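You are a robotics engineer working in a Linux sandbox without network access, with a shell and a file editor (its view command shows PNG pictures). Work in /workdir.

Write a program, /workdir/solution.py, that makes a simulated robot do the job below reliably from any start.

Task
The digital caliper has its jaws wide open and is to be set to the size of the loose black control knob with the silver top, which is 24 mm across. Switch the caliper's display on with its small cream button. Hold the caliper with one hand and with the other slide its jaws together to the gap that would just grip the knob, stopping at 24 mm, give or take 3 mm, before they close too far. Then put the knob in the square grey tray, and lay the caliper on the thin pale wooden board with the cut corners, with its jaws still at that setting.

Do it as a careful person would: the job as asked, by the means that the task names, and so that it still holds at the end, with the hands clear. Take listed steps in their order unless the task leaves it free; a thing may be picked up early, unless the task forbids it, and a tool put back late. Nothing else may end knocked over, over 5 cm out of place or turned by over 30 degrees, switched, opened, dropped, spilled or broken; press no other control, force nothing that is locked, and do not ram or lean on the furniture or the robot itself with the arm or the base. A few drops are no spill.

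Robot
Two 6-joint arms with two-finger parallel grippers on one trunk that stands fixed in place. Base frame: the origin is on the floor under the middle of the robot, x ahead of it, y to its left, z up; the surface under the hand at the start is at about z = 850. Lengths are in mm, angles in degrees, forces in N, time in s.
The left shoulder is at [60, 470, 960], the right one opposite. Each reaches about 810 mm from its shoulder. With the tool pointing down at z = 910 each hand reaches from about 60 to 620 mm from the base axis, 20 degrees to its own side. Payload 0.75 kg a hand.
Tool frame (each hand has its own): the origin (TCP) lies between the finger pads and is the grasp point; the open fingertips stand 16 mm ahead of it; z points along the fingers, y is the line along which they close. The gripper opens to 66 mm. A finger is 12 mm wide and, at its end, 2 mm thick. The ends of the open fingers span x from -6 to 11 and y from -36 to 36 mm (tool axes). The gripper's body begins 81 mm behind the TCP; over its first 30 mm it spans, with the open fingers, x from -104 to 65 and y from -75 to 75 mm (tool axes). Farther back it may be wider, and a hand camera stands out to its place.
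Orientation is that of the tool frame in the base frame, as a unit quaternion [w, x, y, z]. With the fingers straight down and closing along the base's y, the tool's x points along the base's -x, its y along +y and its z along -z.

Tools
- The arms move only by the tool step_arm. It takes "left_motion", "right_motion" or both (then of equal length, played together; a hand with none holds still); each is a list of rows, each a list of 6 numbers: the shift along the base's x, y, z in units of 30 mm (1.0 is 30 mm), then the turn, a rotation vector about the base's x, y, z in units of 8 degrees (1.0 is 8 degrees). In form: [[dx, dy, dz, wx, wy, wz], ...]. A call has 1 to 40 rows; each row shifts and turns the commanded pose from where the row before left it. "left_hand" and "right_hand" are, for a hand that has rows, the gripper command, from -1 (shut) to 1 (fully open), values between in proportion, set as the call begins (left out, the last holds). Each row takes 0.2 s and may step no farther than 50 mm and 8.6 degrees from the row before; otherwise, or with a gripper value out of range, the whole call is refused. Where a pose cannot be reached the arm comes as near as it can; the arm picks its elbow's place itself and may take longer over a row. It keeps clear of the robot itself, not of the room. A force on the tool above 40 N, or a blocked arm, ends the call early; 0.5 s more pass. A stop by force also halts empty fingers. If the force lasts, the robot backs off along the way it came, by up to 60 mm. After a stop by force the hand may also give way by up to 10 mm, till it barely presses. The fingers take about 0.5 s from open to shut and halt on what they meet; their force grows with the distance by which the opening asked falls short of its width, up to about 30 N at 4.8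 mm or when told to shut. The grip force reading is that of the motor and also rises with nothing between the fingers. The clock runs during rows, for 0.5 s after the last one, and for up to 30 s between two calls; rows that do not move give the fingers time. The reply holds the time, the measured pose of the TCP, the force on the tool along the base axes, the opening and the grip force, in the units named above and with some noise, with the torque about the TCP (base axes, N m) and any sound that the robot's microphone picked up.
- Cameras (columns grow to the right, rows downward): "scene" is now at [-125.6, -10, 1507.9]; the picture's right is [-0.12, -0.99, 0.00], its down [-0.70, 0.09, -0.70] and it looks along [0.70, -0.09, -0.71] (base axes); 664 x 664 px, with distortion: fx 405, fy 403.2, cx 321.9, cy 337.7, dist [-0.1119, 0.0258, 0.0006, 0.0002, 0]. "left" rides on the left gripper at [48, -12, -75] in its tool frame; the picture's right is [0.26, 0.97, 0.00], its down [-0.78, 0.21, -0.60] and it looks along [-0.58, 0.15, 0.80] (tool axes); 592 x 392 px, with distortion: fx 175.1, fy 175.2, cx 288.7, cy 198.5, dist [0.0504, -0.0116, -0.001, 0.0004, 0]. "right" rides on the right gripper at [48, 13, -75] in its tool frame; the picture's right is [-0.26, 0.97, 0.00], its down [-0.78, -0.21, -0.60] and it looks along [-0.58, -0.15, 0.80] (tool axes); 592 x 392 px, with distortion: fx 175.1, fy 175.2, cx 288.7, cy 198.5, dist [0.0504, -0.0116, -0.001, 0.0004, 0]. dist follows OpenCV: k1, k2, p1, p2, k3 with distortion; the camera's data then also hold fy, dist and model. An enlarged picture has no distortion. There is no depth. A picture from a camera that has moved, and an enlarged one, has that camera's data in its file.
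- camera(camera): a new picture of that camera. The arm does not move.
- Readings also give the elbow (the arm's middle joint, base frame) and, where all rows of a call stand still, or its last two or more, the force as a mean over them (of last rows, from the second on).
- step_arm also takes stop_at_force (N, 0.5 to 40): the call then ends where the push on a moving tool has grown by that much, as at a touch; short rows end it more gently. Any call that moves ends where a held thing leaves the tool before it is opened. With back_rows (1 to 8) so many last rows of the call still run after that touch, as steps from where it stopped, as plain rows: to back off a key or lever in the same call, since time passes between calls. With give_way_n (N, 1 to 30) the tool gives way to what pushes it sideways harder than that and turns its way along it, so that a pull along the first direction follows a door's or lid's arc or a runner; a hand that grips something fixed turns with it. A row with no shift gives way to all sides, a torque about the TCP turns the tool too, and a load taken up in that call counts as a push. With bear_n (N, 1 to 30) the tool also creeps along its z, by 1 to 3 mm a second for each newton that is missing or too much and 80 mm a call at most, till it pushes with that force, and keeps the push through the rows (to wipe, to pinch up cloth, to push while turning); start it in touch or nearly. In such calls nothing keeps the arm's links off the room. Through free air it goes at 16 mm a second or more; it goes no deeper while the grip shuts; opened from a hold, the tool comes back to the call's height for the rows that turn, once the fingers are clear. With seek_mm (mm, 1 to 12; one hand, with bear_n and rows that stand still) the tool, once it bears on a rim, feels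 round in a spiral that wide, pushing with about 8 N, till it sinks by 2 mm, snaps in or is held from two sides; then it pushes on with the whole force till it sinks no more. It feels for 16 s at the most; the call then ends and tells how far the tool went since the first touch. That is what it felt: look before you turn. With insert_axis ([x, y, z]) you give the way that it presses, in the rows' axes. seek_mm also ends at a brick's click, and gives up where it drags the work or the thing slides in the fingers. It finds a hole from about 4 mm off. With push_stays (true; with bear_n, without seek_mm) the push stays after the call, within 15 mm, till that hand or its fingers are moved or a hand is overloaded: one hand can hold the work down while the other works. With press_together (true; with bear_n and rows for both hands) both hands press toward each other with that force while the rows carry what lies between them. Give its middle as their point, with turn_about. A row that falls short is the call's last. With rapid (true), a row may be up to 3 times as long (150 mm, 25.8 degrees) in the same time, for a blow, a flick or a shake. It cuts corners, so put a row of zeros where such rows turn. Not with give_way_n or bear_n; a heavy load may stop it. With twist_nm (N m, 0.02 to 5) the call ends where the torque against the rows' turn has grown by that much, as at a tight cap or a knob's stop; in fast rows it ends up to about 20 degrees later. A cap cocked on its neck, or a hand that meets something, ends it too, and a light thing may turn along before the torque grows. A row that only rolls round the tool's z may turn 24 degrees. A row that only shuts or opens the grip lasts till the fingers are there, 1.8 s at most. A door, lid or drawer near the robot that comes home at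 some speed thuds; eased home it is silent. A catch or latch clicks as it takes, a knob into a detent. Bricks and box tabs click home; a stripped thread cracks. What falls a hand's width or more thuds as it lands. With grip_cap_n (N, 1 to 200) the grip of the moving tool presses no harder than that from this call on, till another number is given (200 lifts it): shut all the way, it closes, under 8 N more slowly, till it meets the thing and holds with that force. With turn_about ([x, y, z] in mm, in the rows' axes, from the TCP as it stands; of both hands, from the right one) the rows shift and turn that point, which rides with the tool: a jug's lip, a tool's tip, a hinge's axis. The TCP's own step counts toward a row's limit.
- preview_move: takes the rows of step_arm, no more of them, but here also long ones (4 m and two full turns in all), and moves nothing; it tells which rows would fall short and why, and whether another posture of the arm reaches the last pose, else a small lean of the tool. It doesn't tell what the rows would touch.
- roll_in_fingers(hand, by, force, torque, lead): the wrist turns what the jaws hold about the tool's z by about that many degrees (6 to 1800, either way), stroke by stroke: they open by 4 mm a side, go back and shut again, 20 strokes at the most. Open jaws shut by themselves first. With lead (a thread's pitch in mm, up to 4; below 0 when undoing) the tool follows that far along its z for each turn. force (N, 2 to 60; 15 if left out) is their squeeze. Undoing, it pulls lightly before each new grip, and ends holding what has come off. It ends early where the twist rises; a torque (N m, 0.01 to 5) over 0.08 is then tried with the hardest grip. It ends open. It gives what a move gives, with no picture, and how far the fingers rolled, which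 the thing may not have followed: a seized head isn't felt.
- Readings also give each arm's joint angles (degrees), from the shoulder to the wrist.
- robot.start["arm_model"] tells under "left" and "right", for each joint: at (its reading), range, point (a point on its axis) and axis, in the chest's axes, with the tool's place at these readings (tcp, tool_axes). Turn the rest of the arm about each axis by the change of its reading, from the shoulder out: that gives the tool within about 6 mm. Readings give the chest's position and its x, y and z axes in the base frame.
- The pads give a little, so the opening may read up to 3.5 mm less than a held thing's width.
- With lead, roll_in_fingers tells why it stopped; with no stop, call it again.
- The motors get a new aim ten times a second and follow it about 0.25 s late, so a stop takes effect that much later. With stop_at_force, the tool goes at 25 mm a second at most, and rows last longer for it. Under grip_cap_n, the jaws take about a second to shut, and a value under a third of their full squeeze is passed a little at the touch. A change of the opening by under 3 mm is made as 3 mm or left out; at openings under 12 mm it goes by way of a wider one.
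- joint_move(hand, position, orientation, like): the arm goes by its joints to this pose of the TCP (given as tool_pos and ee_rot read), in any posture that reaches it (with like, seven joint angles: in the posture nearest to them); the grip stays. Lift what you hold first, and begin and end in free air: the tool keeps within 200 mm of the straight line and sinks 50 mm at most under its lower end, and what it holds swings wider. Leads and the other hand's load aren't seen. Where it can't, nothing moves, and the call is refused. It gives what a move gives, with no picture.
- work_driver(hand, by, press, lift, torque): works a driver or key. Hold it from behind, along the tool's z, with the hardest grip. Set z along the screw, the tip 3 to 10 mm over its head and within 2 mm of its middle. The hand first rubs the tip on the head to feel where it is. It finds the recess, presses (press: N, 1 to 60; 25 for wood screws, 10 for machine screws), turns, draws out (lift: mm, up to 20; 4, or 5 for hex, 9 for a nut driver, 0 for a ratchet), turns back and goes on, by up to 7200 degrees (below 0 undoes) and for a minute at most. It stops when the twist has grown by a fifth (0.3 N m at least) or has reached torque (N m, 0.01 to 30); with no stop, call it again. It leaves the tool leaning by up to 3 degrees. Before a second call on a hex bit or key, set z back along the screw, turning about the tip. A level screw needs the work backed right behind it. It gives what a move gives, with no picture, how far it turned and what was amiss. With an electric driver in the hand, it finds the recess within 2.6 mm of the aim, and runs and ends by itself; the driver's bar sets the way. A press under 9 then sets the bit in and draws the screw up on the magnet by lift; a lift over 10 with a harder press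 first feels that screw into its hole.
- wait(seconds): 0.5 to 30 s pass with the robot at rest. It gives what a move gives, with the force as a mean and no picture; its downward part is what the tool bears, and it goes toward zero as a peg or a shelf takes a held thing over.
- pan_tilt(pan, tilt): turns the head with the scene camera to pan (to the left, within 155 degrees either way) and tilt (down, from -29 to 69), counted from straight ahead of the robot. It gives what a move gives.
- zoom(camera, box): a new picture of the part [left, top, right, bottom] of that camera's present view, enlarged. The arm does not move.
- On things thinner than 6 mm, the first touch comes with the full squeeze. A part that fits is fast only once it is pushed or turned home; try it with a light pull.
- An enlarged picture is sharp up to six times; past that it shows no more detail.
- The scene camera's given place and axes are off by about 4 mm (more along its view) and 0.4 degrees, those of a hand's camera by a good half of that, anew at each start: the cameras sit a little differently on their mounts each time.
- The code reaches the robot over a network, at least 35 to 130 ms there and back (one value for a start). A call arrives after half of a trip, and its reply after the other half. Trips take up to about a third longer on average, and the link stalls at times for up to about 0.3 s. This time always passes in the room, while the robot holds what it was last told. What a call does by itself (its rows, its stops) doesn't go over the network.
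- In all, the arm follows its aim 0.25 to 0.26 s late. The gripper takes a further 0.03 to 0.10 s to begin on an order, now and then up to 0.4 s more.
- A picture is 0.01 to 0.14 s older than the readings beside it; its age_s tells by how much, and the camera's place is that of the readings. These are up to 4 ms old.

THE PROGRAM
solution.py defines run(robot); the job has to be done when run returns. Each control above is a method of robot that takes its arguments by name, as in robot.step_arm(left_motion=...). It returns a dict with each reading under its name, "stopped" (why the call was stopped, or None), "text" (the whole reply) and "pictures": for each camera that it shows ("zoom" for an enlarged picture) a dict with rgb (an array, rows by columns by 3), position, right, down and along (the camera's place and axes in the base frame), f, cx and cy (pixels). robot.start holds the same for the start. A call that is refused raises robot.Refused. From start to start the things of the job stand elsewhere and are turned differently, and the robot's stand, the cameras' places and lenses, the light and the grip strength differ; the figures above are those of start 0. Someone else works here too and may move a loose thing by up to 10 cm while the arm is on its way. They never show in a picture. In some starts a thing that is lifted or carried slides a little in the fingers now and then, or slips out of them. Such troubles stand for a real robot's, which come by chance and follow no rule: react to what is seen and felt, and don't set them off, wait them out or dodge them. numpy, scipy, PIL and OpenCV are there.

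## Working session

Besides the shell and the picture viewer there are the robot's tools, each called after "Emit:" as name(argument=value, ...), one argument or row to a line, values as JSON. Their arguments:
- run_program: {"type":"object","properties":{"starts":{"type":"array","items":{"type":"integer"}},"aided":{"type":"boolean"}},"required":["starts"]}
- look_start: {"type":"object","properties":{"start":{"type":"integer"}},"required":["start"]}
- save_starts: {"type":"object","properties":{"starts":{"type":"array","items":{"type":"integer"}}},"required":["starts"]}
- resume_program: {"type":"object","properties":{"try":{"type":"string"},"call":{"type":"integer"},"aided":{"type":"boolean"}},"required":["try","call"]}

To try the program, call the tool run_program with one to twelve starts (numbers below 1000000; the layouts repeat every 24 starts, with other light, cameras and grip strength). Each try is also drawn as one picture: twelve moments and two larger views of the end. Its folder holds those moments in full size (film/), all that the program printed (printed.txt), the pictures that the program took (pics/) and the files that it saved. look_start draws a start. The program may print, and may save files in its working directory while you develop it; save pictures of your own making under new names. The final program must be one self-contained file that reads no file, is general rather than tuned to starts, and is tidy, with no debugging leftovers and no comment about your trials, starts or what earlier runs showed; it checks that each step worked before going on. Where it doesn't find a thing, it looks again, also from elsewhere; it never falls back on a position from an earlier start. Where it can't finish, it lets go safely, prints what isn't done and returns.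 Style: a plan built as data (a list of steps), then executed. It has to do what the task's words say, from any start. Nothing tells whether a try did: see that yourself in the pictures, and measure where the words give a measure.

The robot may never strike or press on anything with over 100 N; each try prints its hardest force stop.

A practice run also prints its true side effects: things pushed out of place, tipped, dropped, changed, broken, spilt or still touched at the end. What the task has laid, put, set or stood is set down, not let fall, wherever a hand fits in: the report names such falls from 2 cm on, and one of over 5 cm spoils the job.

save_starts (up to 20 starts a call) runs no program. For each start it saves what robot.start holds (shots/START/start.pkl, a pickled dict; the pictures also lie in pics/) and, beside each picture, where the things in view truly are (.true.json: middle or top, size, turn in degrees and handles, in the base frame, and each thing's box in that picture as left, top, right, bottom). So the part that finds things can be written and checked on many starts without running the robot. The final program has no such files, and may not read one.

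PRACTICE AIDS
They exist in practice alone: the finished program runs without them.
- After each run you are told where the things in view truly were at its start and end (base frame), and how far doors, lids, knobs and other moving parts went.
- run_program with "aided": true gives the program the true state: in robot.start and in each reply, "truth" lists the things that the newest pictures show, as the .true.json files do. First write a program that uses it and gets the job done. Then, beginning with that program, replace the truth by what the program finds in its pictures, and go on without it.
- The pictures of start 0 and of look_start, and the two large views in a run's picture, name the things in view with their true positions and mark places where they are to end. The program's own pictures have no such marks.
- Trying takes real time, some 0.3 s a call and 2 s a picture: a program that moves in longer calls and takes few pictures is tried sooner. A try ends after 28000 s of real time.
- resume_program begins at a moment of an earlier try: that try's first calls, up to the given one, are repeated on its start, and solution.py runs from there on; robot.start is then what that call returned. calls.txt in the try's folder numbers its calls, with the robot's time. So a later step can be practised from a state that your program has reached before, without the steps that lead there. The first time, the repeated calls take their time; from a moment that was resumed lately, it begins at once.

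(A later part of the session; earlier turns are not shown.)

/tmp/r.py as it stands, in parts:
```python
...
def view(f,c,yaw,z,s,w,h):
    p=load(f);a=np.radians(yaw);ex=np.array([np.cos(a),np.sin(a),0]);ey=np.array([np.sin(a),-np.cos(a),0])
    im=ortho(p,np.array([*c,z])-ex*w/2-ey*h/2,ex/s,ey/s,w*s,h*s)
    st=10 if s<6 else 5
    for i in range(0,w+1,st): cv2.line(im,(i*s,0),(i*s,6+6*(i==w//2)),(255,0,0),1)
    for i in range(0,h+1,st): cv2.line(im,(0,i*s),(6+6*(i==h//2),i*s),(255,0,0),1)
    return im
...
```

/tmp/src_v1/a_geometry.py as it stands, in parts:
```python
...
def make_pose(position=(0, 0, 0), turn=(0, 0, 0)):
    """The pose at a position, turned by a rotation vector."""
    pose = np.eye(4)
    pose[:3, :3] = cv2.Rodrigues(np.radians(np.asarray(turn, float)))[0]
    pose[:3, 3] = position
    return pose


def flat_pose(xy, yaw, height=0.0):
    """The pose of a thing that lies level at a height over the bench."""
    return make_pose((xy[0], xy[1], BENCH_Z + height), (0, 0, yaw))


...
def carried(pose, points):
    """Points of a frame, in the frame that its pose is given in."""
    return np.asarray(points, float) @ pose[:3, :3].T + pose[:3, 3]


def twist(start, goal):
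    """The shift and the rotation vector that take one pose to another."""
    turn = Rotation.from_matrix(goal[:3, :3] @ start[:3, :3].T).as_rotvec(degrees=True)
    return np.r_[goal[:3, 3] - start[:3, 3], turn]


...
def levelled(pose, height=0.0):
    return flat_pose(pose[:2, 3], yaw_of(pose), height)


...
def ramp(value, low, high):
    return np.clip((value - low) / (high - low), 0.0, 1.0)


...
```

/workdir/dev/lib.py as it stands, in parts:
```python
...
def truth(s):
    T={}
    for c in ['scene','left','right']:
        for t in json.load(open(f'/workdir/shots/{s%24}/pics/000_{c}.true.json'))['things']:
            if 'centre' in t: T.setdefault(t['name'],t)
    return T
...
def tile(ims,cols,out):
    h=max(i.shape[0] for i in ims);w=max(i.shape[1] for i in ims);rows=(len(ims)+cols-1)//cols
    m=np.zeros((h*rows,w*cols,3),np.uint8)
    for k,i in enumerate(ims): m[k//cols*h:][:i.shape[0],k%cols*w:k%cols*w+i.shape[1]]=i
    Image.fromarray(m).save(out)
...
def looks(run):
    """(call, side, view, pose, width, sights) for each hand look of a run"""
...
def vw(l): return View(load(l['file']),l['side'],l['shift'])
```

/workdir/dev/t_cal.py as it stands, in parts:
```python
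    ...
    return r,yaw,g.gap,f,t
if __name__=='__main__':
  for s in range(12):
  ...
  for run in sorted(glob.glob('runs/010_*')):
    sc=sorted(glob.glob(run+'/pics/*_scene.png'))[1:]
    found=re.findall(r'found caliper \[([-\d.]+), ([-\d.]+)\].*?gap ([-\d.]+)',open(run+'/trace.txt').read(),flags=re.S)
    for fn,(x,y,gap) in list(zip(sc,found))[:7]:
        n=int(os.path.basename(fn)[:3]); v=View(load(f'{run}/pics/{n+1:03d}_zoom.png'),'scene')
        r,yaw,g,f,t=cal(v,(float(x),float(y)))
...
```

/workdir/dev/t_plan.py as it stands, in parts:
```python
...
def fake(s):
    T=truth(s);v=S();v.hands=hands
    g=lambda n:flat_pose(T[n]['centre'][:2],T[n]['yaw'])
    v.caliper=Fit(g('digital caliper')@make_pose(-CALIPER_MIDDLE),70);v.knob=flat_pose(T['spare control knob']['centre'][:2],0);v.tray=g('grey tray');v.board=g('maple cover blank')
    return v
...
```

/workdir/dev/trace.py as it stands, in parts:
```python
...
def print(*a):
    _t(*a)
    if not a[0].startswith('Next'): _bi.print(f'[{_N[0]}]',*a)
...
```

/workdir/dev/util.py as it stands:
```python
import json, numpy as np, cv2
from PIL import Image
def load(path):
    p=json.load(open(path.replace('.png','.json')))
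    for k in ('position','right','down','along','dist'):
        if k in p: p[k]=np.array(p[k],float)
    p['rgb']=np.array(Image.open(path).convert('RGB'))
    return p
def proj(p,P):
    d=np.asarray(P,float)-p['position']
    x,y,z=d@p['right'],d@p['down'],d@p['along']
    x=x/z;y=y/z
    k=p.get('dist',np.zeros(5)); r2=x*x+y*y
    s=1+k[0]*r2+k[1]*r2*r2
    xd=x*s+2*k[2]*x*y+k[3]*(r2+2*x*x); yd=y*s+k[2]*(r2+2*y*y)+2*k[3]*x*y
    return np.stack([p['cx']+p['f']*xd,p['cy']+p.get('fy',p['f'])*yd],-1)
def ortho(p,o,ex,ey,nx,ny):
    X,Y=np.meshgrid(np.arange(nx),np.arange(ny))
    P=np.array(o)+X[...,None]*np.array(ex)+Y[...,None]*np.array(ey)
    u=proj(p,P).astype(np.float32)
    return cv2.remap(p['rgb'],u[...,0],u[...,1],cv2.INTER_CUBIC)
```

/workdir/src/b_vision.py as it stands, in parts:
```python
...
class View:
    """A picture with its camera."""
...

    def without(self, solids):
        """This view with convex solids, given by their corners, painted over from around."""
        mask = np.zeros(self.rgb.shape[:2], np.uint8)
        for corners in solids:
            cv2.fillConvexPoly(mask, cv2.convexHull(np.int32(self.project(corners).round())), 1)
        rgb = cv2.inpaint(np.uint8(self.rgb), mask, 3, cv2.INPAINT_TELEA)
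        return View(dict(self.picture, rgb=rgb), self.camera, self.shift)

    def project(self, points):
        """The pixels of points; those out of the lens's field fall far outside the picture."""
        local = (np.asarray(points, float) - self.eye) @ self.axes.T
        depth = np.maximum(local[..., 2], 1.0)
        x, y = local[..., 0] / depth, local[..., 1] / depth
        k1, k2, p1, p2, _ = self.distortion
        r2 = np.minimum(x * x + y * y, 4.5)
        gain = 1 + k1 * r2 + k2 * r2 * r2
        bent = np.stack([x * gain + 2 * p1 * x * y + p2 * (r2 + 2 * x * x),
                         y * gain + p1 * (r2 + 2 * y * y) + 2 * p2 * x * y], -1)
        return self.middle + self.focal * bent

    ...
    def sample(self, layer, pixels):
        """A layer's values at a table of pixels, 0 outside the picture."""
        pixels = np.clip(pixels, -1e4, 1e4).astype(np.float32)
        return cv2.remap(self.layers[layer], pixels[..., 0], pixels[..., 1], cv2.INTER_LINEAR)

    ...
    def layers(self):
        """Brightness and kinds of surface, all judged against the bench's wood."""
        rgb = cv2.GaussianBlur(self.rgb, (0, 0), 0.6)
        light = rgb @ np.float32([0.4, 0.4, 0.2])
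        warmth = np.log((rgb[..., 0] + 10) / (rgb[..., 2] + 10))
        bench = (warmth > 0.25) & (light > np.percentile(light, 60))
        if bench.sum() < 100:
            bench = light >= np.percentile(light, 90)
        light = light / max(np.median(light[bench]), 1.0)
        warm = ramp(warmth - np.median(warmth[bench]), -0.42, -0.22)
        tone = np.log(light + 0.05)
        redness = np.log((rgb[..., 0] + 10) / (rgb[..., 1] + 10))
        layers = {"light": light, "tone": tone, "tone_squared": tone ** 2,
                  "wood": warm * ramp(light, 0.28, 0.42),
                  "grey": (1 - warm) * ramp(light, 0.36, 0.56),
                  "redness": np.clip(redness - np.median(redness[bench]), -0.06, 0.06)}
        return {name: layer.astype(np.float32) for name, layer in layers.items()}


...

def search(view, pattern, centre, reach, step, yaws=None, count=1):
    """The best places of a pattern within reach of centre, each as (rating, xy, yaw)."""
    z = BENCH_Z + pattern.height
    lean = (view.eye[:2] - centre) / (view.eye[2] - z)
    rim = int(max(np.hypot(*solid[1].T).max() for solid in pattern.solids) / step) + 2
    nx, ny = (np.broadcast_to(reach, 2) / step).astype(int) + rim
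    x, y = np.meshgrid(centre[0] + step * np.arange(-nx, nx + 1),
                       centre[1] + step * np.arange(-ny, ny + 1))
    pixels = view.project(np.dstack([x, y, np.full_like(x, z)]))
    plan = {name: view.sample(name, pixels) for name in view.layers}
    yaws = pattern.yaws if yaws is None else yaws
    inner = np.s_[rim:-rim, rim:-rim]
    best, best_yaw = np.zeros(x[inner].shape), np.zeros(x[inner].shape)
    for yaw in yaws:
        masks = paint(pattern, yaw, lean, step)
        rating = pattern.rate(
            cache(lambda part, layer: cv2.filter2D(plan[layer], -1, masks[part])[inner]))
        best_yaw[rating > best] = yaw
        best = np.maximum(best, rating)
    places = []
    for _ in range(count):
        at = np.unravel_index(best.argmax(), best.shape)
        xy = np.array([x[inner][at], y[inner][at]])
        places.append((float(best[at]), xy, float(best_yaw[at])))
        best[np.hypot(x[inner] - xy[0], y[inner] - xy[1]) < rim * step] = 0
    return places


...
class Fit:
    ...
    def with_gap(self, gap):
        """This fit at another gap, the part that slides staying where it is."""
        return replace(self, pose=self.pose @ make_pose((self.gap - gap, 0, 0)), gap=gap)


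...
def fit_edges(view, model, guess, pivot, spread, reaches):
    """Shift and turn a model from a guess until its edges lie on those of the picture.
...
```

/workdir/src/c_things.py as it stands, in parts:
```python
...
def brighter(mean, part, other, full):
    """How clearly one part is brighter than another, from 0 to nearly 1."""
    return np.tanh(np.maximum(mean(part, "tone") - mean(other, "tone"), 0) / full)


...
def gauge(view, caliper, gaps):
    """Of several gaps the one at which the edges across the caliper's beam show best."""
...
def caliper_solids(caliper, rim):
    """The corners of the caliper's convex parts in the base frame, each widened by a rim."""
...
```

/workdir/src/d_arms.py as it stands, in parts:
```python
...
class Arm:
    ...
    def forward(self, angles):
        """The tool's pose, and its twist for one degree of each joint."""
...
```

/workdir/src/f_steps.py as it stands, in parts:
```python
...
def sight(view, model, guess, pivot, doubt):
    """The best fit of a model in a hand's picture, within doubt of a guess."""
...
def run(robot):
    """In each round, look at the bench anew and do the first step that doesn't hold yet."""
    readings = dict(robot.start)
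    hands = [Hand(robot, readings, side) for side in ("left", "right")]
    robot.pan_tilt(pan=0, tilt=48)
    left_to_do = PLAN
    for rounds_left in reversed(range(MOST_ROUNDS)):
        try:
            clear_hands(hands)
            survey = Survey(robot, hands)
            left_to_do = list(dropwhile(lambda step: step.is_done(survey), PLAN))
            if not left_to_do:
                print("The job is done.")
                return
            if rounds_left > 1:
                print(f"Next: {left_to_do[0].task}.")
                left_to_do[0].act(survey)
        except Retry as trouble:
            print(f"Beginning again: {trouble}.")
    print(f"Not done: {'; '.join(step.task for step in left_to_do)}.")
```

View /tmp/a.png

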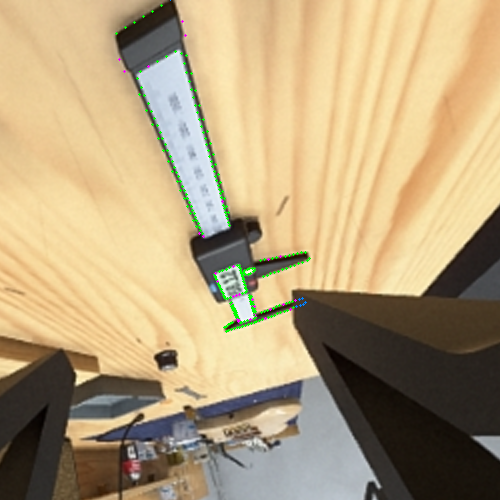

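```bash
cd /workdir; cat > /tmp/c1.py <<'E'
exec(open('/workdir/dev/lib.py').read())
np.set_printoptions(suppress=True,linewidth=220,precision=1)
PRI=np.array([1,1,1.5,3,3,3.]); NOISE=np.array([3,3,2,1,1,1.])
res=[]
for run in sorted(glob.glob('runs/01[03]_*')):
    s=int(run.split('start')[1]); st=pickle.load(open(f'shots/{s}/start.pkl','rb'))
    L=pickle.load(open(run+'/log.pkl','rb'))
    for side in ('left','right'):
        arm=Arm(st['arm_model'][side],st['chest position'])
        obs=[]; q=None; scene=None
        for l in looks(run):
            if l['side']!=side or not l['sights']: continue
            sg=l['sights'][0]
            if sg[3] is None: scene=None; continue
            if l['width']>63: scene=sg[1]; continue
            if scene is None: continue
            q=[e for e in L if e[0]=='lead' and e[2]==side and e[1]<l['call']][-1][3]
            if scene[2,3]>855.5: scene=None; continue
            P=levelled(scene); E=P@np.linalg.inv(sg[3]); T=l['pose']
            if sg[0]=='knob': 
                d=np.r_[P[:3,3]-sg[3][:3,3],0,0,0]
            else: d=twist(T,E@T)
            obs.append((sg[0],arm.forward(q)[1],d)); scene=None
        cal=[o for o in obs if o[0]=='caliper']
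        if not cal or len(obs)<2: continue
        J,d=cal[0][1:]
        A=J/NOISE[:,None]; delta=np.linalg.solve(A.T@A+np.diag(PRI**-2.),A.T@(d/NOISE))
        print(run[5:],side,'delta',delta,'res0',d-J@delta)
        for o in obs[:5]:
            if o is cal[0]: continue
            n=3 if o[0]=='knob' else 6
            print('      ',o[0][:4],'raw',o[2][:n],'pred err',(o[2]-o[1]@delta)[:n])
            res.append((o[2][:3],(o[2]-d)[:3],(o[2]-o[1]@delta)[:3]))
print(np.sqrt((np.array(res)**2).mean(axis=0)))
E
python3 /tmp/c1.py | tail -50
```

```text
       cali raw [10.7 -1.8  2.8  3.7  3.3 -3.4] pred err [ 3.5 -1.   0.4  1.1  0.9  0.3]
       cali raw [15.2 -1.3 -3.9  3.   2.3 -5. ] pred err [10.3 -5.1 -6.9  0.7  1.1 -0.3]
       cali raw [12.6 -2.1  4.7  3.3  3.6 -3. ] pred err [ 2.7 -0.8  0.8  1.   0.8  0.4]
010_start6 left delta [-0.1 -0.1  0.5  1.  -0.4  5.7] res0 [-1.   0.2 -0.1 -0.1 -0.5  0.7]
       cali raw [-4.  -0.3 -0.8 -1.2  0.8  6.7] pred err [-1.4  0.6  0.4 -0.2 -0.6  0.7]
       cali raw [-3.3 -0.2 -0.8 -2.8 -0.2  6.3] pred err [-0.4 -0.2  1.3 -0.4 -1.   0.6]
       cali raw [-1.4 -0.2 -0.8 -0.6  3.7  6.3] pred err [-0.5 -0.3 -0.5  0.2 -0.1  0.9]
       knob raw [ 2.7 -1.2 -1.2] pred err [ 4.9 -0.6  0.1]
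010_start8 left delta [ 0.  -0.   0.6 -1.4 -0.6  1.2] res0 [-0.7  0.7 -0.1 -0.2 -0.5  0.2]
       cali raw [-4.   3.5 -3.3  0.5 -1.4  0. ] pred err [-4.5 -0.1  0.5 -0.4 -1.1 -0.5]
       knob raw [ 3.5  4.5 -1.6] pred err [2.5 1.4 0.8]
       cali raw [-0.1  5.8 -2.8  0.4 -1.2  0.8] pred err [-0.5  2.   0.9 -0.4 -0.8  0.3]
013_start10 left delta [-0.   0.2 -0.2 -1.5  1.1 -0.2] res0 [ 0.5 -0.6  0.1  0.5  0.1  0. ]
       cali raw [-3.9  2.1 -3.9  1.7 -0.2 -2.4] pred err [-2.4 -0.9 -0.8  0.5  0.1 -0.9]
       knob raw [ 6.6  7.2 -3.3] pred err [ 6.   2.  -2.1]
013_start10 right delta [ 0.7 -0.1  0.2  0.5 -2.  -1.4] res0 [-1.   0.1 -0.2  0.4 -0.5 -0.2]
       cali raw [-0.7  9.1  2.   2.4 -1.1  1.4] pred err [ 3.  -0.4 -0.2  0.5 -0.  -0.2]
013_start11 left delta [-0.4 -0.1  0.  -0.2  1.8 -2.1] res0 [ 0.6  0.7 -0.  -0.4  0.3 -0.5]
       knob raw [-0.3  7.  -0.7] pred err [ 1.  -0.9 -0.3]
013_start11 right delta [ 0.6 -0.1  0.4 -1.2 -1.1 -1.2] res0 [-0.9 -0.2 -0.1  0.2 -0.5  0.1]
       cali raw [-1.5  2.7 -2.3 -0.6 -2.   2.1] pred err [-0.6  0.8 -1.3 -0.4 -0.3 -0.1]
       cali raw [-3.9  0.3 -3.5 -1.4 -1.9  1.9] pred err [-2.3  0.1 -0.6 -0.7  0.1  0.2]
       cali raw [-1.8  3.  -3.8 -0.4 -1.7  1.3] pred err [-0.4  0.3 -2.2 -0.4  0.1 -0.4]
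013_start12 left delta [ 1.   0.7 -0.6 -3.3 -1.8  1.2] res0 [ 0.3 -2.6 -0.1  1.  -0.3  0.2]
       cali raw [ 0.6 -6.6 -6.6  1.9 -2.9 -0.8] pred err [-2.  -2.9 -1.   0.7 -0.1 -0.5]
       knob raw [14.1 -7.3 -1.8] pred err [ 8.3 -1.8 -0.6]
013_start12 right delta [ 0.5  1.1 -0.9 -3.4 -0.1 -4.1] res0 [ 1.7  1.5 -0.5 -0.2  0.2  0.7]
       cali raw [ 7.  -1.5 -9.3 -2.7 -3.4  6. ] pred err [ 1.5 -0.4 -1.  -0.8  0.8  0.9]
013_start4 left delta [ 2.   1.  -0.4 -4.3 -0.5 -1. ] res0 [ 0.2 -3.3 -0.2  1.4 -0.2  0. ]
       knob raw [-0.9 -6.  -8.2] pred err [3.5 0.3 1.8]
013_start4 right delta [-0.  -0.   0.1 -0.8  1.5  3.5] res0 [-0.3  0.3  0.1 -0.4 -0.1 -0.4]
       cali raw [-5.6 -0.1 -2.9 -0.4  3.3 -0.8] pred err [-0.2  2.2 -0.9  0.2  0.2  0.8]
       cali raw [-3.3 -5.1 -3.8 -1.5  1.8 -2.7] pred err [-1.3  0.5 -1.3  0.1  0.   0. ]
013_start5 left delta [ 0.2  1.3 -1.6 -2.2  0.8 -4. ] res0 [ 2.4 -2.8 -0.1  1.2  0.9 -0.5]
       cali raw [-1.3 -9.2 -4.4  1.7 -2.2 -7. ] pred err [-4.2 -6.7 -0.6  0.4  0.9 -1.8]
       knob raw [11.4 -3.7 -5.2] pred err [ 5.5 -3.5 -2. ]
013_start5 right delta [-1.4 -0.5  0.1  1.7  1.9  0.7] res0 [ 0.9 -1.6  0.2  0.5  0.6  0.3]
       cali raw [  6.4 -10.9   5.6   0.1   3.4  -1.7] pred err [-1.  -2.4  2.2  0.5  0.7 -0.1]
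013_start6 left delta [-0.  -0.1  0.8  1.7 -0.9  5. ] res0 [-1.   0.1  0.1  0.3 -0.2  0.9]
       knob raw [ 2.5 -1.9 -1. ] pred err [6.2 0.2 2. ]
013_start6 right delta [ 0.4  0.5  0.2 -2.2  0.7  1.9] res0 [ 0.3  1.1  0.1 -1.   0.2 -0. ]
       cali raw [ 1.5 -4.8 -9.8 -3.9 -0.3 -1.3] pred err [ 2.6  0.2 -0.3 -1.4 -0.1 -0.6]
013_start7 left delta [-1.   0.  -0.6  1.9 -0.1  0.8] res0 [ 1.3 -0.   0.  -0.1  0.5 -0.2]
       knob raw [10.1 -1.1  0.9] pred err [ 5.1 -2.6 -2.1]
013_start7 right delta [ 0.   0.2 -0.4 -0.9 -1.2 -2.5] res0 [ 0.8  0.7 -0.  -0.2  0.2  0.3]
       cali raw [ 5.5  1.3 -2.4 -0.6 -3.2  2.4] pred err [-0.1  1.5 -2.   0.  -0.3  0.5]
       cali raw [ 5.8  2.8  0.4  0.3 -2.2  2.7] pred err [0.3 0.8 0.2 0.  0.2 0.4]
[[6.6 5.1 4.3]
 [4.4 2.3 3. ]
 [3.5 2.1 2.5]]
```

```bash
cd /workdir; nproc; cat > /tmp/c2.py <<'E'
import os; os.environ['OMP_NUM_THREADS']='1'; os.environ['OPENBLAS_NUM_THREADS']='1'
exec(open('/workdir/dev/lib.py').read())
cv2.setNumThreads(1)
import multiprocessing as mp
cases=[]; rng=np.random.default_rng(0)
for run in sorted(glob.glob('runs/013_*')):
    s=int(run.split('start')[1]); st=pickle.load(open(f'shots/{s}/start.pkl','rb'))
    L=pickle.load(open(run+'/log.pkl','rb')); n=0
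    for l in looks(run):
        if l['width']>63 and l['sights'] and l['sights'][0][3] is not None and l['sights'][0][0]=='caliper' and n<3:
            n+=1; sg=l['sights'][0]; arm=Arm(st['arm_model'][l['side']],st['chest position'])
            q=[e for e in L if e[0]=='lead' and e[2]==l['side'] and e[1]<l['call']][-1][3]
            f=Fit(sg[3],sg[4]); v=vw(l)
            f=sight(v,CALIPER_MODEL,f,sg[5],14)
            for k in range(2):
                d=rng.normal(size=6)*[1.2,1.2,1.8,4.5,4.5,4.5]
                E=arm.forward(q+d)[0]@np.linalg.inv(arm.forward(q)[0])
                cases.append((l,f,replace(f,pose=make_pose(rng.normal(size=3)*3)@E@f.pose),sg[5]))
def strat(v,g,pivot,back,step,span,spread,reaches,top):
    c=v.eye-back*v.axes[2]
    fs=[]
    for a,b in product(np.arange(-span,span+.1,step),repeat=2):
        if np.hypot(a,b)>span*1.2: continue
        R=make_pose(c,a*v.axes[0]+b*v.axes[1])@make_pose(-c)
        fs.append(fit_edges(v,CALIPER_MODEL,replace(g,pose=R@g.pose),pivot,spread,reaches))
    fs=sorted(fs,key=lambda f:-f.matched)[:top]
    for k in range(2): fs=[fit_edges(v,CALIPER_MODEL,f,pivot,(6,3,.5),(10,7,5,3,2)) for f in fs]
    return max(fs,key=lambda f:f.matched)
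S={'eye4':(0,4,16,(6,3,.5),(10,7,5,3,2),5),'wrist2':(100,2,8,(6,3,.5),(10,7,5,3,2),5),'eye4wide':(0,4,16,(12,6,.5),(16,11,7,4),5),'wrist2wide':(100,2,8,(12,6,.5),(16,11,7,4),5),'eye5wider':(0,5,20,(12,6,.5),(24,16,11,7,4),5)}
def job(a):
    name,i=a; l,f,g,pivot=cases[i]; v=vw(l); t=time.time()
    r=strat(v,g,pivot,*S[name])
    return np.linalg.norm(carried(r.pose,pivot)-carried(f.pose,pivot)),r.support,time.time()-t,np.linalg.norm(twist(f.pose,g.pose)[3:])
with mp.Pool() as p:
    for name in S:
        R=np.array(p.map(job,[(name,i) for i in range(len(cases))]))
        bad=R[:,0]>3
        print(name,len(R),'ok',(~bad).sum(),'t',R[:,2].mean().round(2),'good support min',R[~bad,1].min().round(2),'bad',R[bad][:,[0,1,3]].round(2).tolist(),flush=True)
E
timeout 550 python3 /tmp/c2.py
```

```text
2
eye4 44 ok 27 t 1.1 good support min 0.79 bad [[65.89, 0.31, 12.65], [75.7, 0.46, 14.38], [9.91, 0.33, 10.11], [14.95, 0.31, 5.54], [17.69, 0.29, 6.95], [5.38, 0.69, 13.99], [14.29, 0.62, 7.44], [24.89, 0.42, 6.95], [13.69, 0.21, 8.35], [25.29, 0.48, 11.33], [48.78, 0.25, 14.43], [88.41, 0.2, 19.83], [55.49, 0.4, 14.16], [13.95, 0.19, 15.51], [41.66, 0.4, 6.91], [17.38, 0.5, 3.73], [19.26, 0.31, 7.93]]
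wrist2 44 ok 29 t 1.1 good support min 0.79 bad [[78.72, 0.3, 12.65], [75.6, 0.47, 14.38], [17.85, 0.27, 7.79], [38.66, 0.25, 13.99], [14.88, 0.63, 7.44], [24.85, 0.41, 6.95], [15.81, 0.39, 6.97], [13.5, 0.28, 8.35], [29.01, 0.48, 11.33], [50.15, 0.21, 14.43], [98.56, 0.18, 19.83], [63.33, 0.41, 14.16], [16.17, 0.19, 15.51], [26.78, 0.56, 6.91], [10.59, 0.6, 3.73]]
eye4wide 44 ok 33 t 1.02 good support min 0.8 bad [[66.24, 0.32, 12.65], [66.22, 0.44, 14.38], [9.62, 0.33, 10.11], [14.66, 0.62, 7.44], [36.59, 0.18, 8.35], [25.25, 0.44, 11.33], [41.23, 0.28, 14.43], [90.08, 0.23, 19.83], [17.02, 0.61, 14.16], [44.5, 0.18, 15.51], [41.5, 0.42, 6.91]]
wrist2wide 44 ok 32 t 1.04 good support min 0.78 bad [[61.6, 0.28, 12.65], [65.19, 0.47, 14.38], [17.23, 0.27, 7.79], [25.63, 0.33, 13.99], [14.9, 0.61, 7.44], [26.7, 0.57, 11.33], [50.03, 0.21, 14.43], [98.39, 0.2, 19.83], [39.18, 0.4, 14.16], [16.34, 0.17, 15.51], [17.6, 0.6, 6.91], [11.55, 0.63, 3.73]]
eye5wider 44 ok 40 t 1.41 good support min 0.79 bad [[66.54, 0.31, 12.65], [66.14, 0.45, 14.38], [48.99, 0.15, 14.43], [83.99, 0.21, 19.83]]
```

```bash
cd /workdir; sed -i "s/^S=.*/S={'a':(0,6,24,(15,6,.5),(32,20,13,8,5),6),'b':(0,8,24,(15,6,.5),(32,20,13,8,5),6),'c':(0,6,24,(20,5,.5),(24,16,11,7,4),6),'d':(100,3,12,(15,6,.5),(24,16,11,7,4),6)}/" /tmp/c2.py; timeout 570 python3 /tmp/c2.py
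```

```text
a 44 ok 42 t 1.67 good support min 0.79 bad [[75.47, 0.46, 14.38], [100.05, 0.19, 19.83]]
b 44 ok 42 t 0.92 good support min 0.79 bad [[75.46, 0.52, 14.38], [108.9, 0.21, 19.83]]
c 44 ok 40 t 1.47 good support min 0.81 bad [[62.41, 0.29, 12.65], [75.32, 0.47, 14.38], [108.73, 0.22, 19.83], [24.23, 0.26, 14.16]]
d 44 ok 40 t 1.52 good support min 0.8 bad [[63.65, 0.32, 12.65], [52.22, 0.42, 14.38], [93.47, 0.25, 19.83], [17.03, 0.6, 14.16]]
```

```bash
cd /workdir; for r in 013_start5 013_start6 013_start11 010_start14; do grep 'found caliper' runs/$r/trace.txt | head -2 | tr '\n' ' '; echo; done; grep 'found knob' runs/013_start10/trace.txt | head -3; sed -n '/Next: put the knob/,/Next: lay/p' runs/013_start7/trace.txt | cut -c1-130 | head -48
```

```text
 [5] found caliper [367.2, 53.8] -90 scene  [16] found caliper [342.2, 134.8] -90 scene 
 [5] found caliper [328.5, 87.5] 0 scene  [16] found caliper [293.2, 4.8] -6 scene 
 [5] found caliper [419.8, 18.8] -110 scene  [16] found caliper [354.8, -43.8] -108 scene 
 [5] found caliper [422.5, 2.5] -120 scene  [16] found caliper [383.5, -71.5] -120 scene 
 [71] found knob [454.6, 155.1] -4 scene
 [80] found knob [389.4, 182.7] 4 scene
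 [120] found knob [491.2, 253.2] -4 scene
Next: put the knob in the tray.
 [76] left move [512.0, 79.0, 963.0] hd 139 err [-6.2, -3.1, -17.0] [0.9, 1.4, -0.5] F [-20.0, 17.0, -6.0] w 65.8
 [77] left move [512.0, 79.0, 918.0] hd 139 err [0.5, -0.1, -2.3] [0.2, 0.2, -0.1] F [7.0, -5.0, 6.0] w 65.8
 [78] left look shift [-1.1, 0.0, 0.5]
    sight knob moved [-10.2, 2.0, -0.9] tilt [1.6, -1.1] yaw -0.0 z -0.9 gap 0.0 45 0.9
 [79] left open_to 43 -> 42.8 0.1
 [80] left move [502.0, 81.0, 891.0] hd 138 err [0.6, 0.2, 7.3] [-0.8, -0.5, -0.0] F [14.0, -12.0, -3.0] w 42.8
 [81] left look shift [-1.1, 0.0, 0.5]
    sight knob moved [-0.5, -1.8, -0.0] tilt [2.2, -1.4] yaw -0.0 z -0.9 gap 0.0 48 0.94
 [82] left move [501.0, 80.0, 878.0] hd 138 err [-1.8, 0.9, -3.6] [0.1, -0.1, 0.1] F [4.0, -3.0, 6.0] w 42.8
 [83]   sink [-2.5, 1.4, -2.3] F [-14.0, 14.0, -0.0] 42.8
 [84] left open_to 0 -> 20.7 33.4
 [85] left move [499.0, 81.0, 907.0] hd 138 err [-0.3, -0.4, 1.5] [0.3, 0.3, 0.2] F [-2.0, 1.0, -9.0] w 20.7
 [86] left move [527.0, 143.0, 909.0] hd 138 err [2.4, -0.7, 2.0] [-0.4, 0.1, -0.2] F [20.0, -14.0, -0.0] w 20.7
 [87] left move [555.0, 206.0, 911.0] hd 138 err [-0.8, -0.7, 1.1] [0.2, 0.0, -0.3] F [10.0, -4.0, -3.0] w 20.7
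 [88] left look shift [-1.1, 0.0, 0.5]
    tray shift (-3, -3, 0)
 [89] left move [552.0, 203.0, 890.0] hd 138 err [-1.0, 1.4, -1.9] [0.2, 0.1, -0.4] F [4.0, -1.0, 6.0] w 20.7
 [90]   sink [-0.9, 1.0, 8.0] F [1.0, -0.0, 5.0] 20.7
 [91]   sink [-1.8, 0.4, 4.5] F [-8.0, 5.0, 2.0] 20.7
 [92]   sink [-1.8, 0.4, 2.4] F [-14.0, 7.0, 0.0] 20.7
 [93]   sink [-1.8, 0.2, -0.0] F [-15.0, 9.0, 1.0] 20.7
 [94]   sink [-0.6, -0.2, -2.5] F [-15.0, 8.0, 2.0] 20.7
 [95]   sink [0.2, -0.4, -2.1] F [-10.0, 5.0, 3.0] 20.7
 [96]   sink [0.6, -1.0, -3.1] F [-7.0, 4.0, 3.0] 20.7
 [97]   sink [1.1, -1.3, -3.1] F [-2.0, 1.0, 4.0] 20.7
 [98]   sink [1.2, -1.3, -4.6] F [5.0, -3.0, 8.0] 20.7
 [99]   sink [1.7, -1.6, -4.9] F [14.0, -8.0, 10.0] 20.7
 [100]   sink [1.6, -1.6, -4.9] F [16.0, -10.0, 9.0] 20.7
 [101]   sink [1.2, -1.3, -4.9] F [17.0, -11.0, 10.0] 20.7
 [101] left touched err [1.2, -1.3, -4.9] [-0.4, -0.5, -0.1] F [17.0, -11.0, 10.0]
 [102] left open_to 39 -> 38.4 0.1
 [103] left move [553.0, 204.0, 905.0] hd 138 err [-0.2, 0.4, 0.8] [-0.0, -0.1, 0.5] F [-2.0, 1.0, -9.0] w 38.9
 [104] left move [553.0, 204.0, 956.0] hd 139 err [0.2, -0.8, -0.2] [0.0, 0.0, 0.0] F [-2.0, 2.0, -9.0] w 38.9
 [105] left move [304.0, 442.0, 1061.0] hd 180 err [2.1, 3.0, 8.3] [-0.0, -1.8, 0.3] F [11.0, -2.0, 5.0] w 38.9
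 [106] left open_to 66 -> 65.8 0.0
    rating caliper 0.52 [438.0, 60.0]
 [108] found caliper [436.2, 60.0] -102 scene
    gauge 45.0 -> 24.0
    display 0.51 gap 23.77 support 0.88 z 1.9 tilt [0.2, -0.0]
    rating tray 0.89 [556.0, 202.0]
 [109] found tray [556.4, 204.0] 94 scene
    rating knob 0.79 [572.0, 201.0]
 [110] found knob [571.6, 201.3] 0 scene
    rating board 0.51 [351.0, -308.0]
 [111] found board [351.4, -306.3] -104 scene
Next: lay the caliper on the board.
```

```bash
cd /workdir; cat > dev/t_board.py <<'E'
exec(open('/workdir/dev/lib.py').read())
np.set_printoptions(suppress=True,linewidth=220,precision=2)
def end_cases():
    for run in sorted(glob.glob('runs/01[03]_*')):
        tr=open(run+'/trace.txt').read()
        if 'job is done' not in tr and not run.endswith('013_start4'): continue
        s=int(run.split('start')[1]); b=truth(s)['maple cover blank']
        sc=sorted(glob.glob(run+'/pics/*_scene.png'))[-1]; n=int(os.path.basename(sc)[:3])
        x,y=map(float,re.findall(r'found caliper \[([-\d.]+), ([-\d.]+)\]',tr)[-1])
        v=View(load(f'{run}/pics/{n+1:03d}_zoom.png'),'scene')
        r,xy,yaw=search(v,SLIDER,np.array((x,y)),25,1.5)[0]
        _,xy,yaw=search(v,SLIDER,xy,6,1.25,yaws=yaw+np.arange(-6,7,2))[0]
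        f=fit_edges(v, CALIPER_MODEL, Fit(flat_pose(xy,yaw)).with_gap(45), (75, 0, 5),(4, 2, 0.01), (8, 5, 3, 2))
        f=fit_edges(v, CALIPER_MODEL, gauge(v,f,np.arange(0,150,.5)),CALIPER_MIDDLE, (4, 2, 2), (4, 3, 2))
        yield run,View(load(sc),'scene'),v,f,b
if __name__=='__main__':
  ims=[]
  for run,ov,v,f,b in end_cases():
    out=[]
    for rim in (6,3):
        w=v.without(caliper_solids(f,rim))
        r,xy,yaw=search(w,BOARD,np.array(b['centre'][:2]),25,1.8)[0]
        terms=[]
        def rate(mean):
            unevenness = mean("face", "tone_squared") - mean("face", "tone") ** 2
            paleness = mean("around", "redness") - mean("face", "redness")
            T=[brighter(mean, "face", "figure", 0.08),brighter(mean, "face", "side", 0.4),ramp(paleness, -0.02, 0.05),ramp(unevenness, 0.025, 0.003),mean("face", "wood") ** 4 * mean("figure", "wood") ** 4]
            terms.append([t[1,1] for t in T]); return T[0]
        search(w,replace(BOARD,rate=rate),xy,1.8,1.8,yaws=[yaw])
        out.append(f'{r:.2f} {(xy-b["centre"][:2]).round(0)} {np.array(terms[0])}')
        if rim==6: ims.append(w.rgb[150:550,150:550].astype(np.uint8))
    print(run[5:],*out)
  tile([cv2.resize(i,(300,300)) for i in ims],4,'/tmp/a.png')
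E
python3 dev/t_board.py
```

```text
010_start1 0.44 [-7.  2.] [0.9  0.71 0.77 0.88 1.  ] 0.44 [-7.  2.] [0.98 0.72 0.78 0.81 1.  ]
010_start14 0.56 [4. 2.] [0.89 0.8  0.8  0.98 1.  ] 0.51 [4. 2.] [0.94 0.8  0.8  0.85 1.  ]
010_start2 0.48 [0. 2.] [0.87 0.81 0.87 0.78 1.  ] 0.25 [0. 2.] [0.93 0.82 0.86 0.4  0.98]
010_start3 0.51 [ 9. -4.] [0.94 0.73 0.76 0.97 1.  ] 0.44 [ 9. -4.] [0.94 0.81 0.76 0.77 1.  ]
010_start8 0.43 [2. 4.] [0.79 0.65 0.87 0.95 1.  ] 0.48 [2. 5.] [0.9  0.7  0.84 0.9  1.  ]
013_start10 0.50 [0. 0.] [0.97 0.71 0.75 0.97 1.  ] 0.44 [0. 0.] [0.99 0.71 0.74 0.86 1.  ]
013_start11 0.36 [ 5. -4.] [0.79 0.7  0.8  0.82 1.  ] 0.47 [4. 0.] [0.94 0.8  0.78 0.81 1.  ]
013_start12 0.54 [ 5. -4.] [0.95 0.73 0.8  0.97 1.  ] 0.49 [ 5. -4.] [0.97 0.73 0.8  0.86 1.  ]
013_start4 0.19 [ 9. -2.] [0.81 0.49 0.65 0.75 1.  ] 0.23 [ 9. -2.] [0.89 0.57 0.68 0.68 1.  ]
013_start5 0.48 [  5. -11.] [0.93 0.72 0.77 0.94 1.  ] 0.42 [  5. -13.] [0.97 0.69 0.78 0.82 0.99]
013_start6 0.56 [ 5. -4.] [0.95 0.76 0.82 0.94 1.  ] 0.57 [ 5. -4.] [0.97 0.74 0.84 0.96 1.  ]
013_start7 0.43 [ 5. -4.] [0.92 0.72 0.65 0.99 1.  ] 0.50 [ 5. -2.] [0.96 0.75 0.73 0.96 1.  ]
```

View /tmp/a.png

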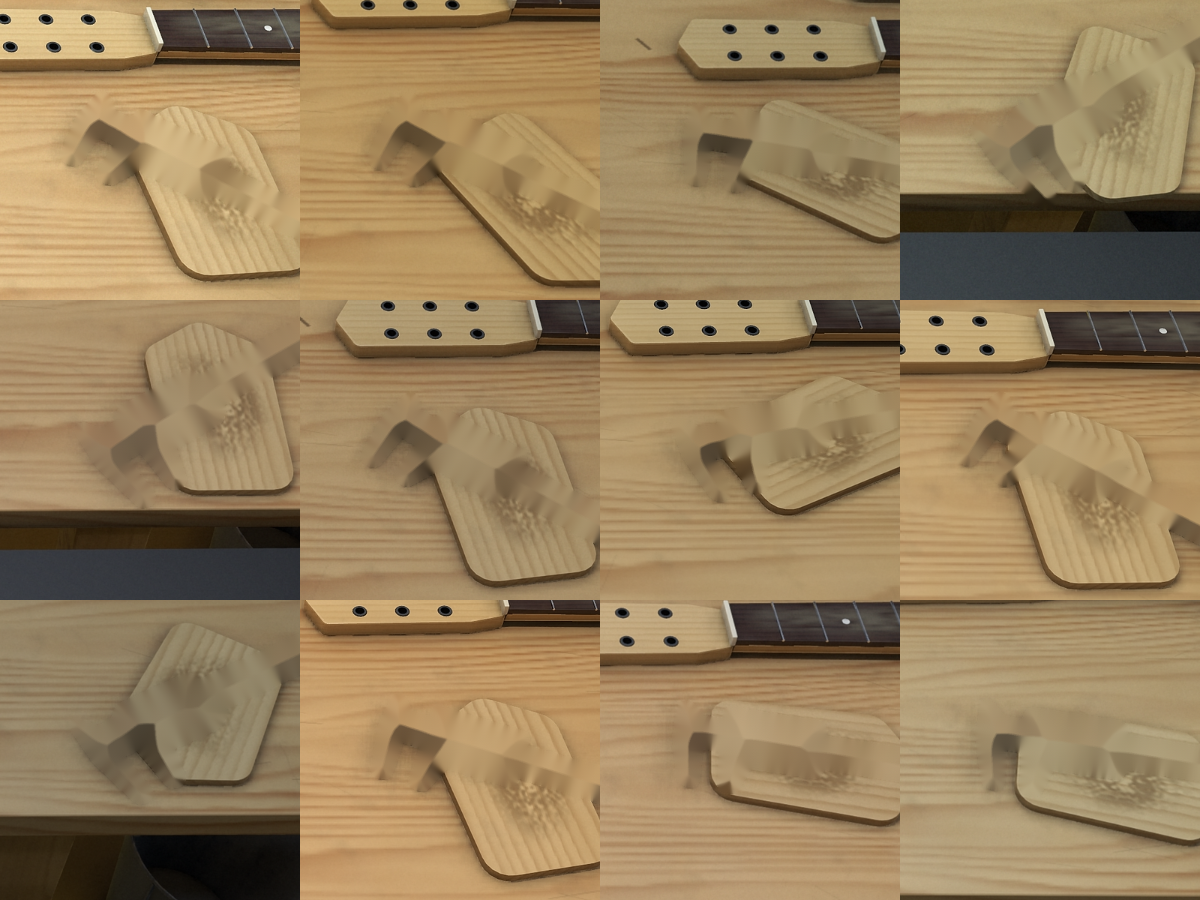

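```bash
cd /workdir; python3 - <<'E'
def sub(path,old,new,count=1):
    s=open(path).read(); assert s.count(old)>=1,(path,old[:60]); open(path,'w').write(s.replace(old,new,count))
b='src/b_vision.py'
s=open(b).read()
i=s.index('    def without('); j=s.index('    def project(')
s=s[:i]+s[j:]
open(b,'w').write(s)
sub(b,'''def search(view, pattern, centre, reach, step, yaws=None, count=1):
    """The best places of a pattern within reach of centre, each as (rating, xy, yaw)."""''','''def uncovered(view, solids, pixels):
    """1 for the pixels that no solid hides, else 0; the solids are given by their corners."""
    mask = np.ones(view.size[::-1], np.float32)
    for corners in solids:
        cv2.fillConvexPoly(mask, cv2.convexHull(np.int32(view.project(corners).round())), 0)
    return cv2.remap(mask, np.float32(pixels), None, cv2.INTER_NEAREST, borderValue=1)


def search(view, pattern, centre, reach, step, hidden=(), yaws=None, count=1):
    """The best places of a pattern within reach of centre, each as (rating, xy, yaw).
    What lies behind the hidden solids doesn't count."""''')
sub(b,'''    plan = {name: view.sample(name, pixels) for name in view.layers}
''','''    shown = uncovered(view, hidden, pixels)
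    plan = {name: view.sample(name, pixels) * shown for name in view.layers} | {"shown": shown}
''')
sub(b,'''        rating = pattern.rate(
            cache(lambda part, layer: cv2.filter2D(plan[layer], -1, masks[part])[inner]))
''','''        total = cache(lambda part, layer: cv2.filter2D(plan[layer], -1, masks[part])[inner])
        rating = pattern.rate(
            lambda part, layer: total(part, layer) / np.maximum(total(part, "shown"), 0.2))
''')
E
cat > /tmp/b2.py <<'E'
__name__='x'
exec(open('/workdir/dev/t_board.py').read())
for run,ov,v,f,b in end_cases():
    out=[]
    for rim in (4,7,10):
        H=caliper_solids(f,rim)
        r,xy,yaw=search(v,BOARD,np.array(b['centre'][:2]),25,1.8,H)[0]
        r,xy,yaw=search(v,BOARD,xy,6,1.5,H,yaws=yaw+np.arange(-6,7,2))[0]
        terms=[]
        def rate(mean):
            unevenness = mean("face", "tone_squared") - mean("face", "tone") ** 2
            paleness = mean("around", "redness") - mean("face", "redness")
            T=[brighter(mean, "face", "figure", 0.08),brighter(mean, "face", "side", 0.4),ramp(paleness, -0.02, 0.05),ramp(unevenness, 0.025, 0.003),mean("face", "wood") ** 4 * mean("figure", "wood") ** 4]
            terms.append([t[1,1] for t in T]); return T[0]
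        search(v,replace(BOARD,rate=rate),xy,1.5,1.5,H,yaws=[yaw])
        out.append(f'{r:.2f} {(xy-b["centre"][:2]).round(0)}'+(f' {np.array(terms[0])}' if rim==7 else ''))
    t=time.time(); H=caliper_solids(f,7)
    P=sorted([p for c in SEARCH_WINDOWS for p in search(ov,BOARD,c,SEARCH_REACH,BOARD.grain,H,count=2)],key=lambda p:-p[0])[:3]
    print(run[5:],*out,'| overview',[(round(p[0],2),int(np.linalg.norm(p[1]-b['centre'][:2]))) for p in P],round(time.time()-t,1))
E
python3 /tmp/b2.py
```

```text
010_start1 0.58 [-7.  4.] 0.43 [-9.  5.] [0.88 0.79 0.77 0.81 0.98] 0.32 [-11.   4.] | overview [(0.27, 9), (0.25, 315), (0.16, 220)] 4.9
010_start14 0.65 [2. 2.] 0.66 [2. 2.] [0.95 0.86 0.83 0.97 1.  ] 0.67 [2. 2.] | overview [(0.46, 5), (0.21, 272), (0.15, 382)] 4.9
010_start2 0.68 [2. 5.] 0.69 [2. 5.] [0.96 0.83 0.9  0.96 1.  ] 0.69 [2. 5.] | overview [(0.39, 7), (0.19, 265), (0.13, 358)] 4.8
010_start3 0.68 [ 8. -2.] 0.70 [ 8. -2.] [0.94 0.93 0.82 0.98 1.  ] 0.69 [ 8. -2.] | overview [(0.67, 10), (0.26, 92), (0.22, 209)] 4.6
010_start8 0.58 [2. 4.] 0.60 [2. 4.] [0.93 0.73 0.91 0.96 1.  ] 0.61 [2. 4.] | overview [(0.37, 4), (0.3, 99), (0.23, 250)] 4.9
013_start10 0.56 [0. 2.] 0.57 [0. 2.] [0.96 0.79 0.75 1.   1.  ] 0.49 [-2.  2.] | overview [(0.31, 3), (0.24, 257), (0.21, 618)] 4.8
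013_start11 0.64 [2. 2.] 0.64 [2. 2.] [0.97 0.86 0.8  0.96 1.  ] 0.63 [2. 2.] | overview [(0.41, 4), (0.25, 299), (0.17, 411)] 5.1
013_start12 0.62 [ 4. -4.] 0.62 [ 4. -4.] [0.96 0.81 0.79 1.   1.  ] 0.62 [ 4. -4.] | overview [(0.46, 5), (0.25, 300), (0.17, 721)] 4.8
013_start4 0.25 [11. -7.] 0.17 [12.  1.] [0.75 0.37 0.69 0.9  1.  ] 0.14 [ 4. 25.] | overview [(0.25, 86), (0.2, 281), (0.14, 415)] 4.8
013_start5 0.61 [  4. -10.] 0.62 [  4. -10.] [0.95 0.81 0.8  1.   1.  ] 0.62 [  5. -10.] | overview [(0.48, 12), (0.27, 265), (0.21, 649)] 4.6
013_start6 0.61 [ 5. -2.] 0.29 [ 4. -5.] [0.96 0.81 0.76 0.81 0.61] 0.05 [  0. -25.] | overview [(0.25, 353), (0.17, 257), (0.17, 717)] 4.4
013_start7 0.54 [ 5. -2.] 0.55 [ 5. -4.] [0.95 0.84 0.71 0.97 1.  ] 0.55 [ 5. -4.] | overview [(0.33, 8), (0.2, 289), (0.15, 415)] 4.7
```

```bash
cd /workdir; cat > /tmp/b3.py <<'E'
__name__='x'
exec(open('/workdir/dev/t_board.py').read())
sys.path.insert(0,'/workdir/dev')
def calfit(v,xy0):
    r,xy,yaw=search(v,SLIDER,np.array(xy0),25,1.5)[0]
    _,xy,yaw=search(v,SLIDER,xy,6,1.25,yaws=yaw+np.arange(-6,7,2))[0]
    f=fit_edges(v, CALIPER_MODEL, Fit(flat_pose(xy,yaw)).with_gap(45), (75, 0, 5),(4, 2, 0.01), (8, 5, 3, 2))
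    return fit_edges(v, CALIPER_MODEL, gauge(v,f,np.arange(0,150,.5)),CALIPER_MIDDLE, (4, 2, 2), (4, 3, 2))
for run in sorted(glob.glob('runs/01[03]_*')):
    tr=open(run+'/trace.txt').read()
    sc=sorted(glob.glob(run+'/pics/*_scene.png'))[1:]
    found=re.findall(r'found caliper \[([-\d.]+), ([-\d.]+)\]',tr); out=[]; last=None
    for fn,xy in zip(sc,found):
        xy=np.array(xy,float)
        if last is not None and np.linalg.norm(xy-last)<15: continue
        last=xy
        n=int(os.path.basename(fn)[:3]); v=View(load(f'{run}/pics/{n+1:03d}_zoom.png'),'scene')
        f=calfit(v,xy); H=caliper_solids(f,4)
        r,p,yaw=search(v,BOARD,carried(f.pose,(95,-8,0))[:2],25,1.8,H)[0]
        out.append(('ON ' if xy[1]<-140 else '')+f'{r:.2f}')
    print(run[5:],out,flush=True)
E
python3 /tmp/b3.py
```

```text
010_start1 ['0.03', '0.02', 'ON 0.56', '0.02', 'ON 0.52']
010_start14 ['0.07', '0.06', '0.28', '0.20', 'ON 0.63']
010_start2 ['0.06', '0.03', 'ON 0.67', '0.08', 'ON 0.66']
010_start3 ['0.05', '0.03', 'ON 0.67', '0.02', 'ON 0.70']
010_start6 ['0.03', '0.07', '0.05']
010_start8 ['0.06', '0.04', '0.57']
013_start10 ['0.06', '0.03', 'ON 0.55']
013_start11 ['0.06', '0.31', '0.31', '0.27', 'ON 0.57']
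013_start12 ['0.06', '0.03', 'ON 0.61']
013_start4 ['0.07', '0.04', 'ON 0.25']
013_start5 ['0.06', '0.03', '0.02', 'ON 0.58']
013_start6 ['0.02', '0.05', '0.07', '0.06', 'ON 0.59']
013_start7 ['0.06', '0.04', 'ON 0.51']
013_start9 ['0.06']
```

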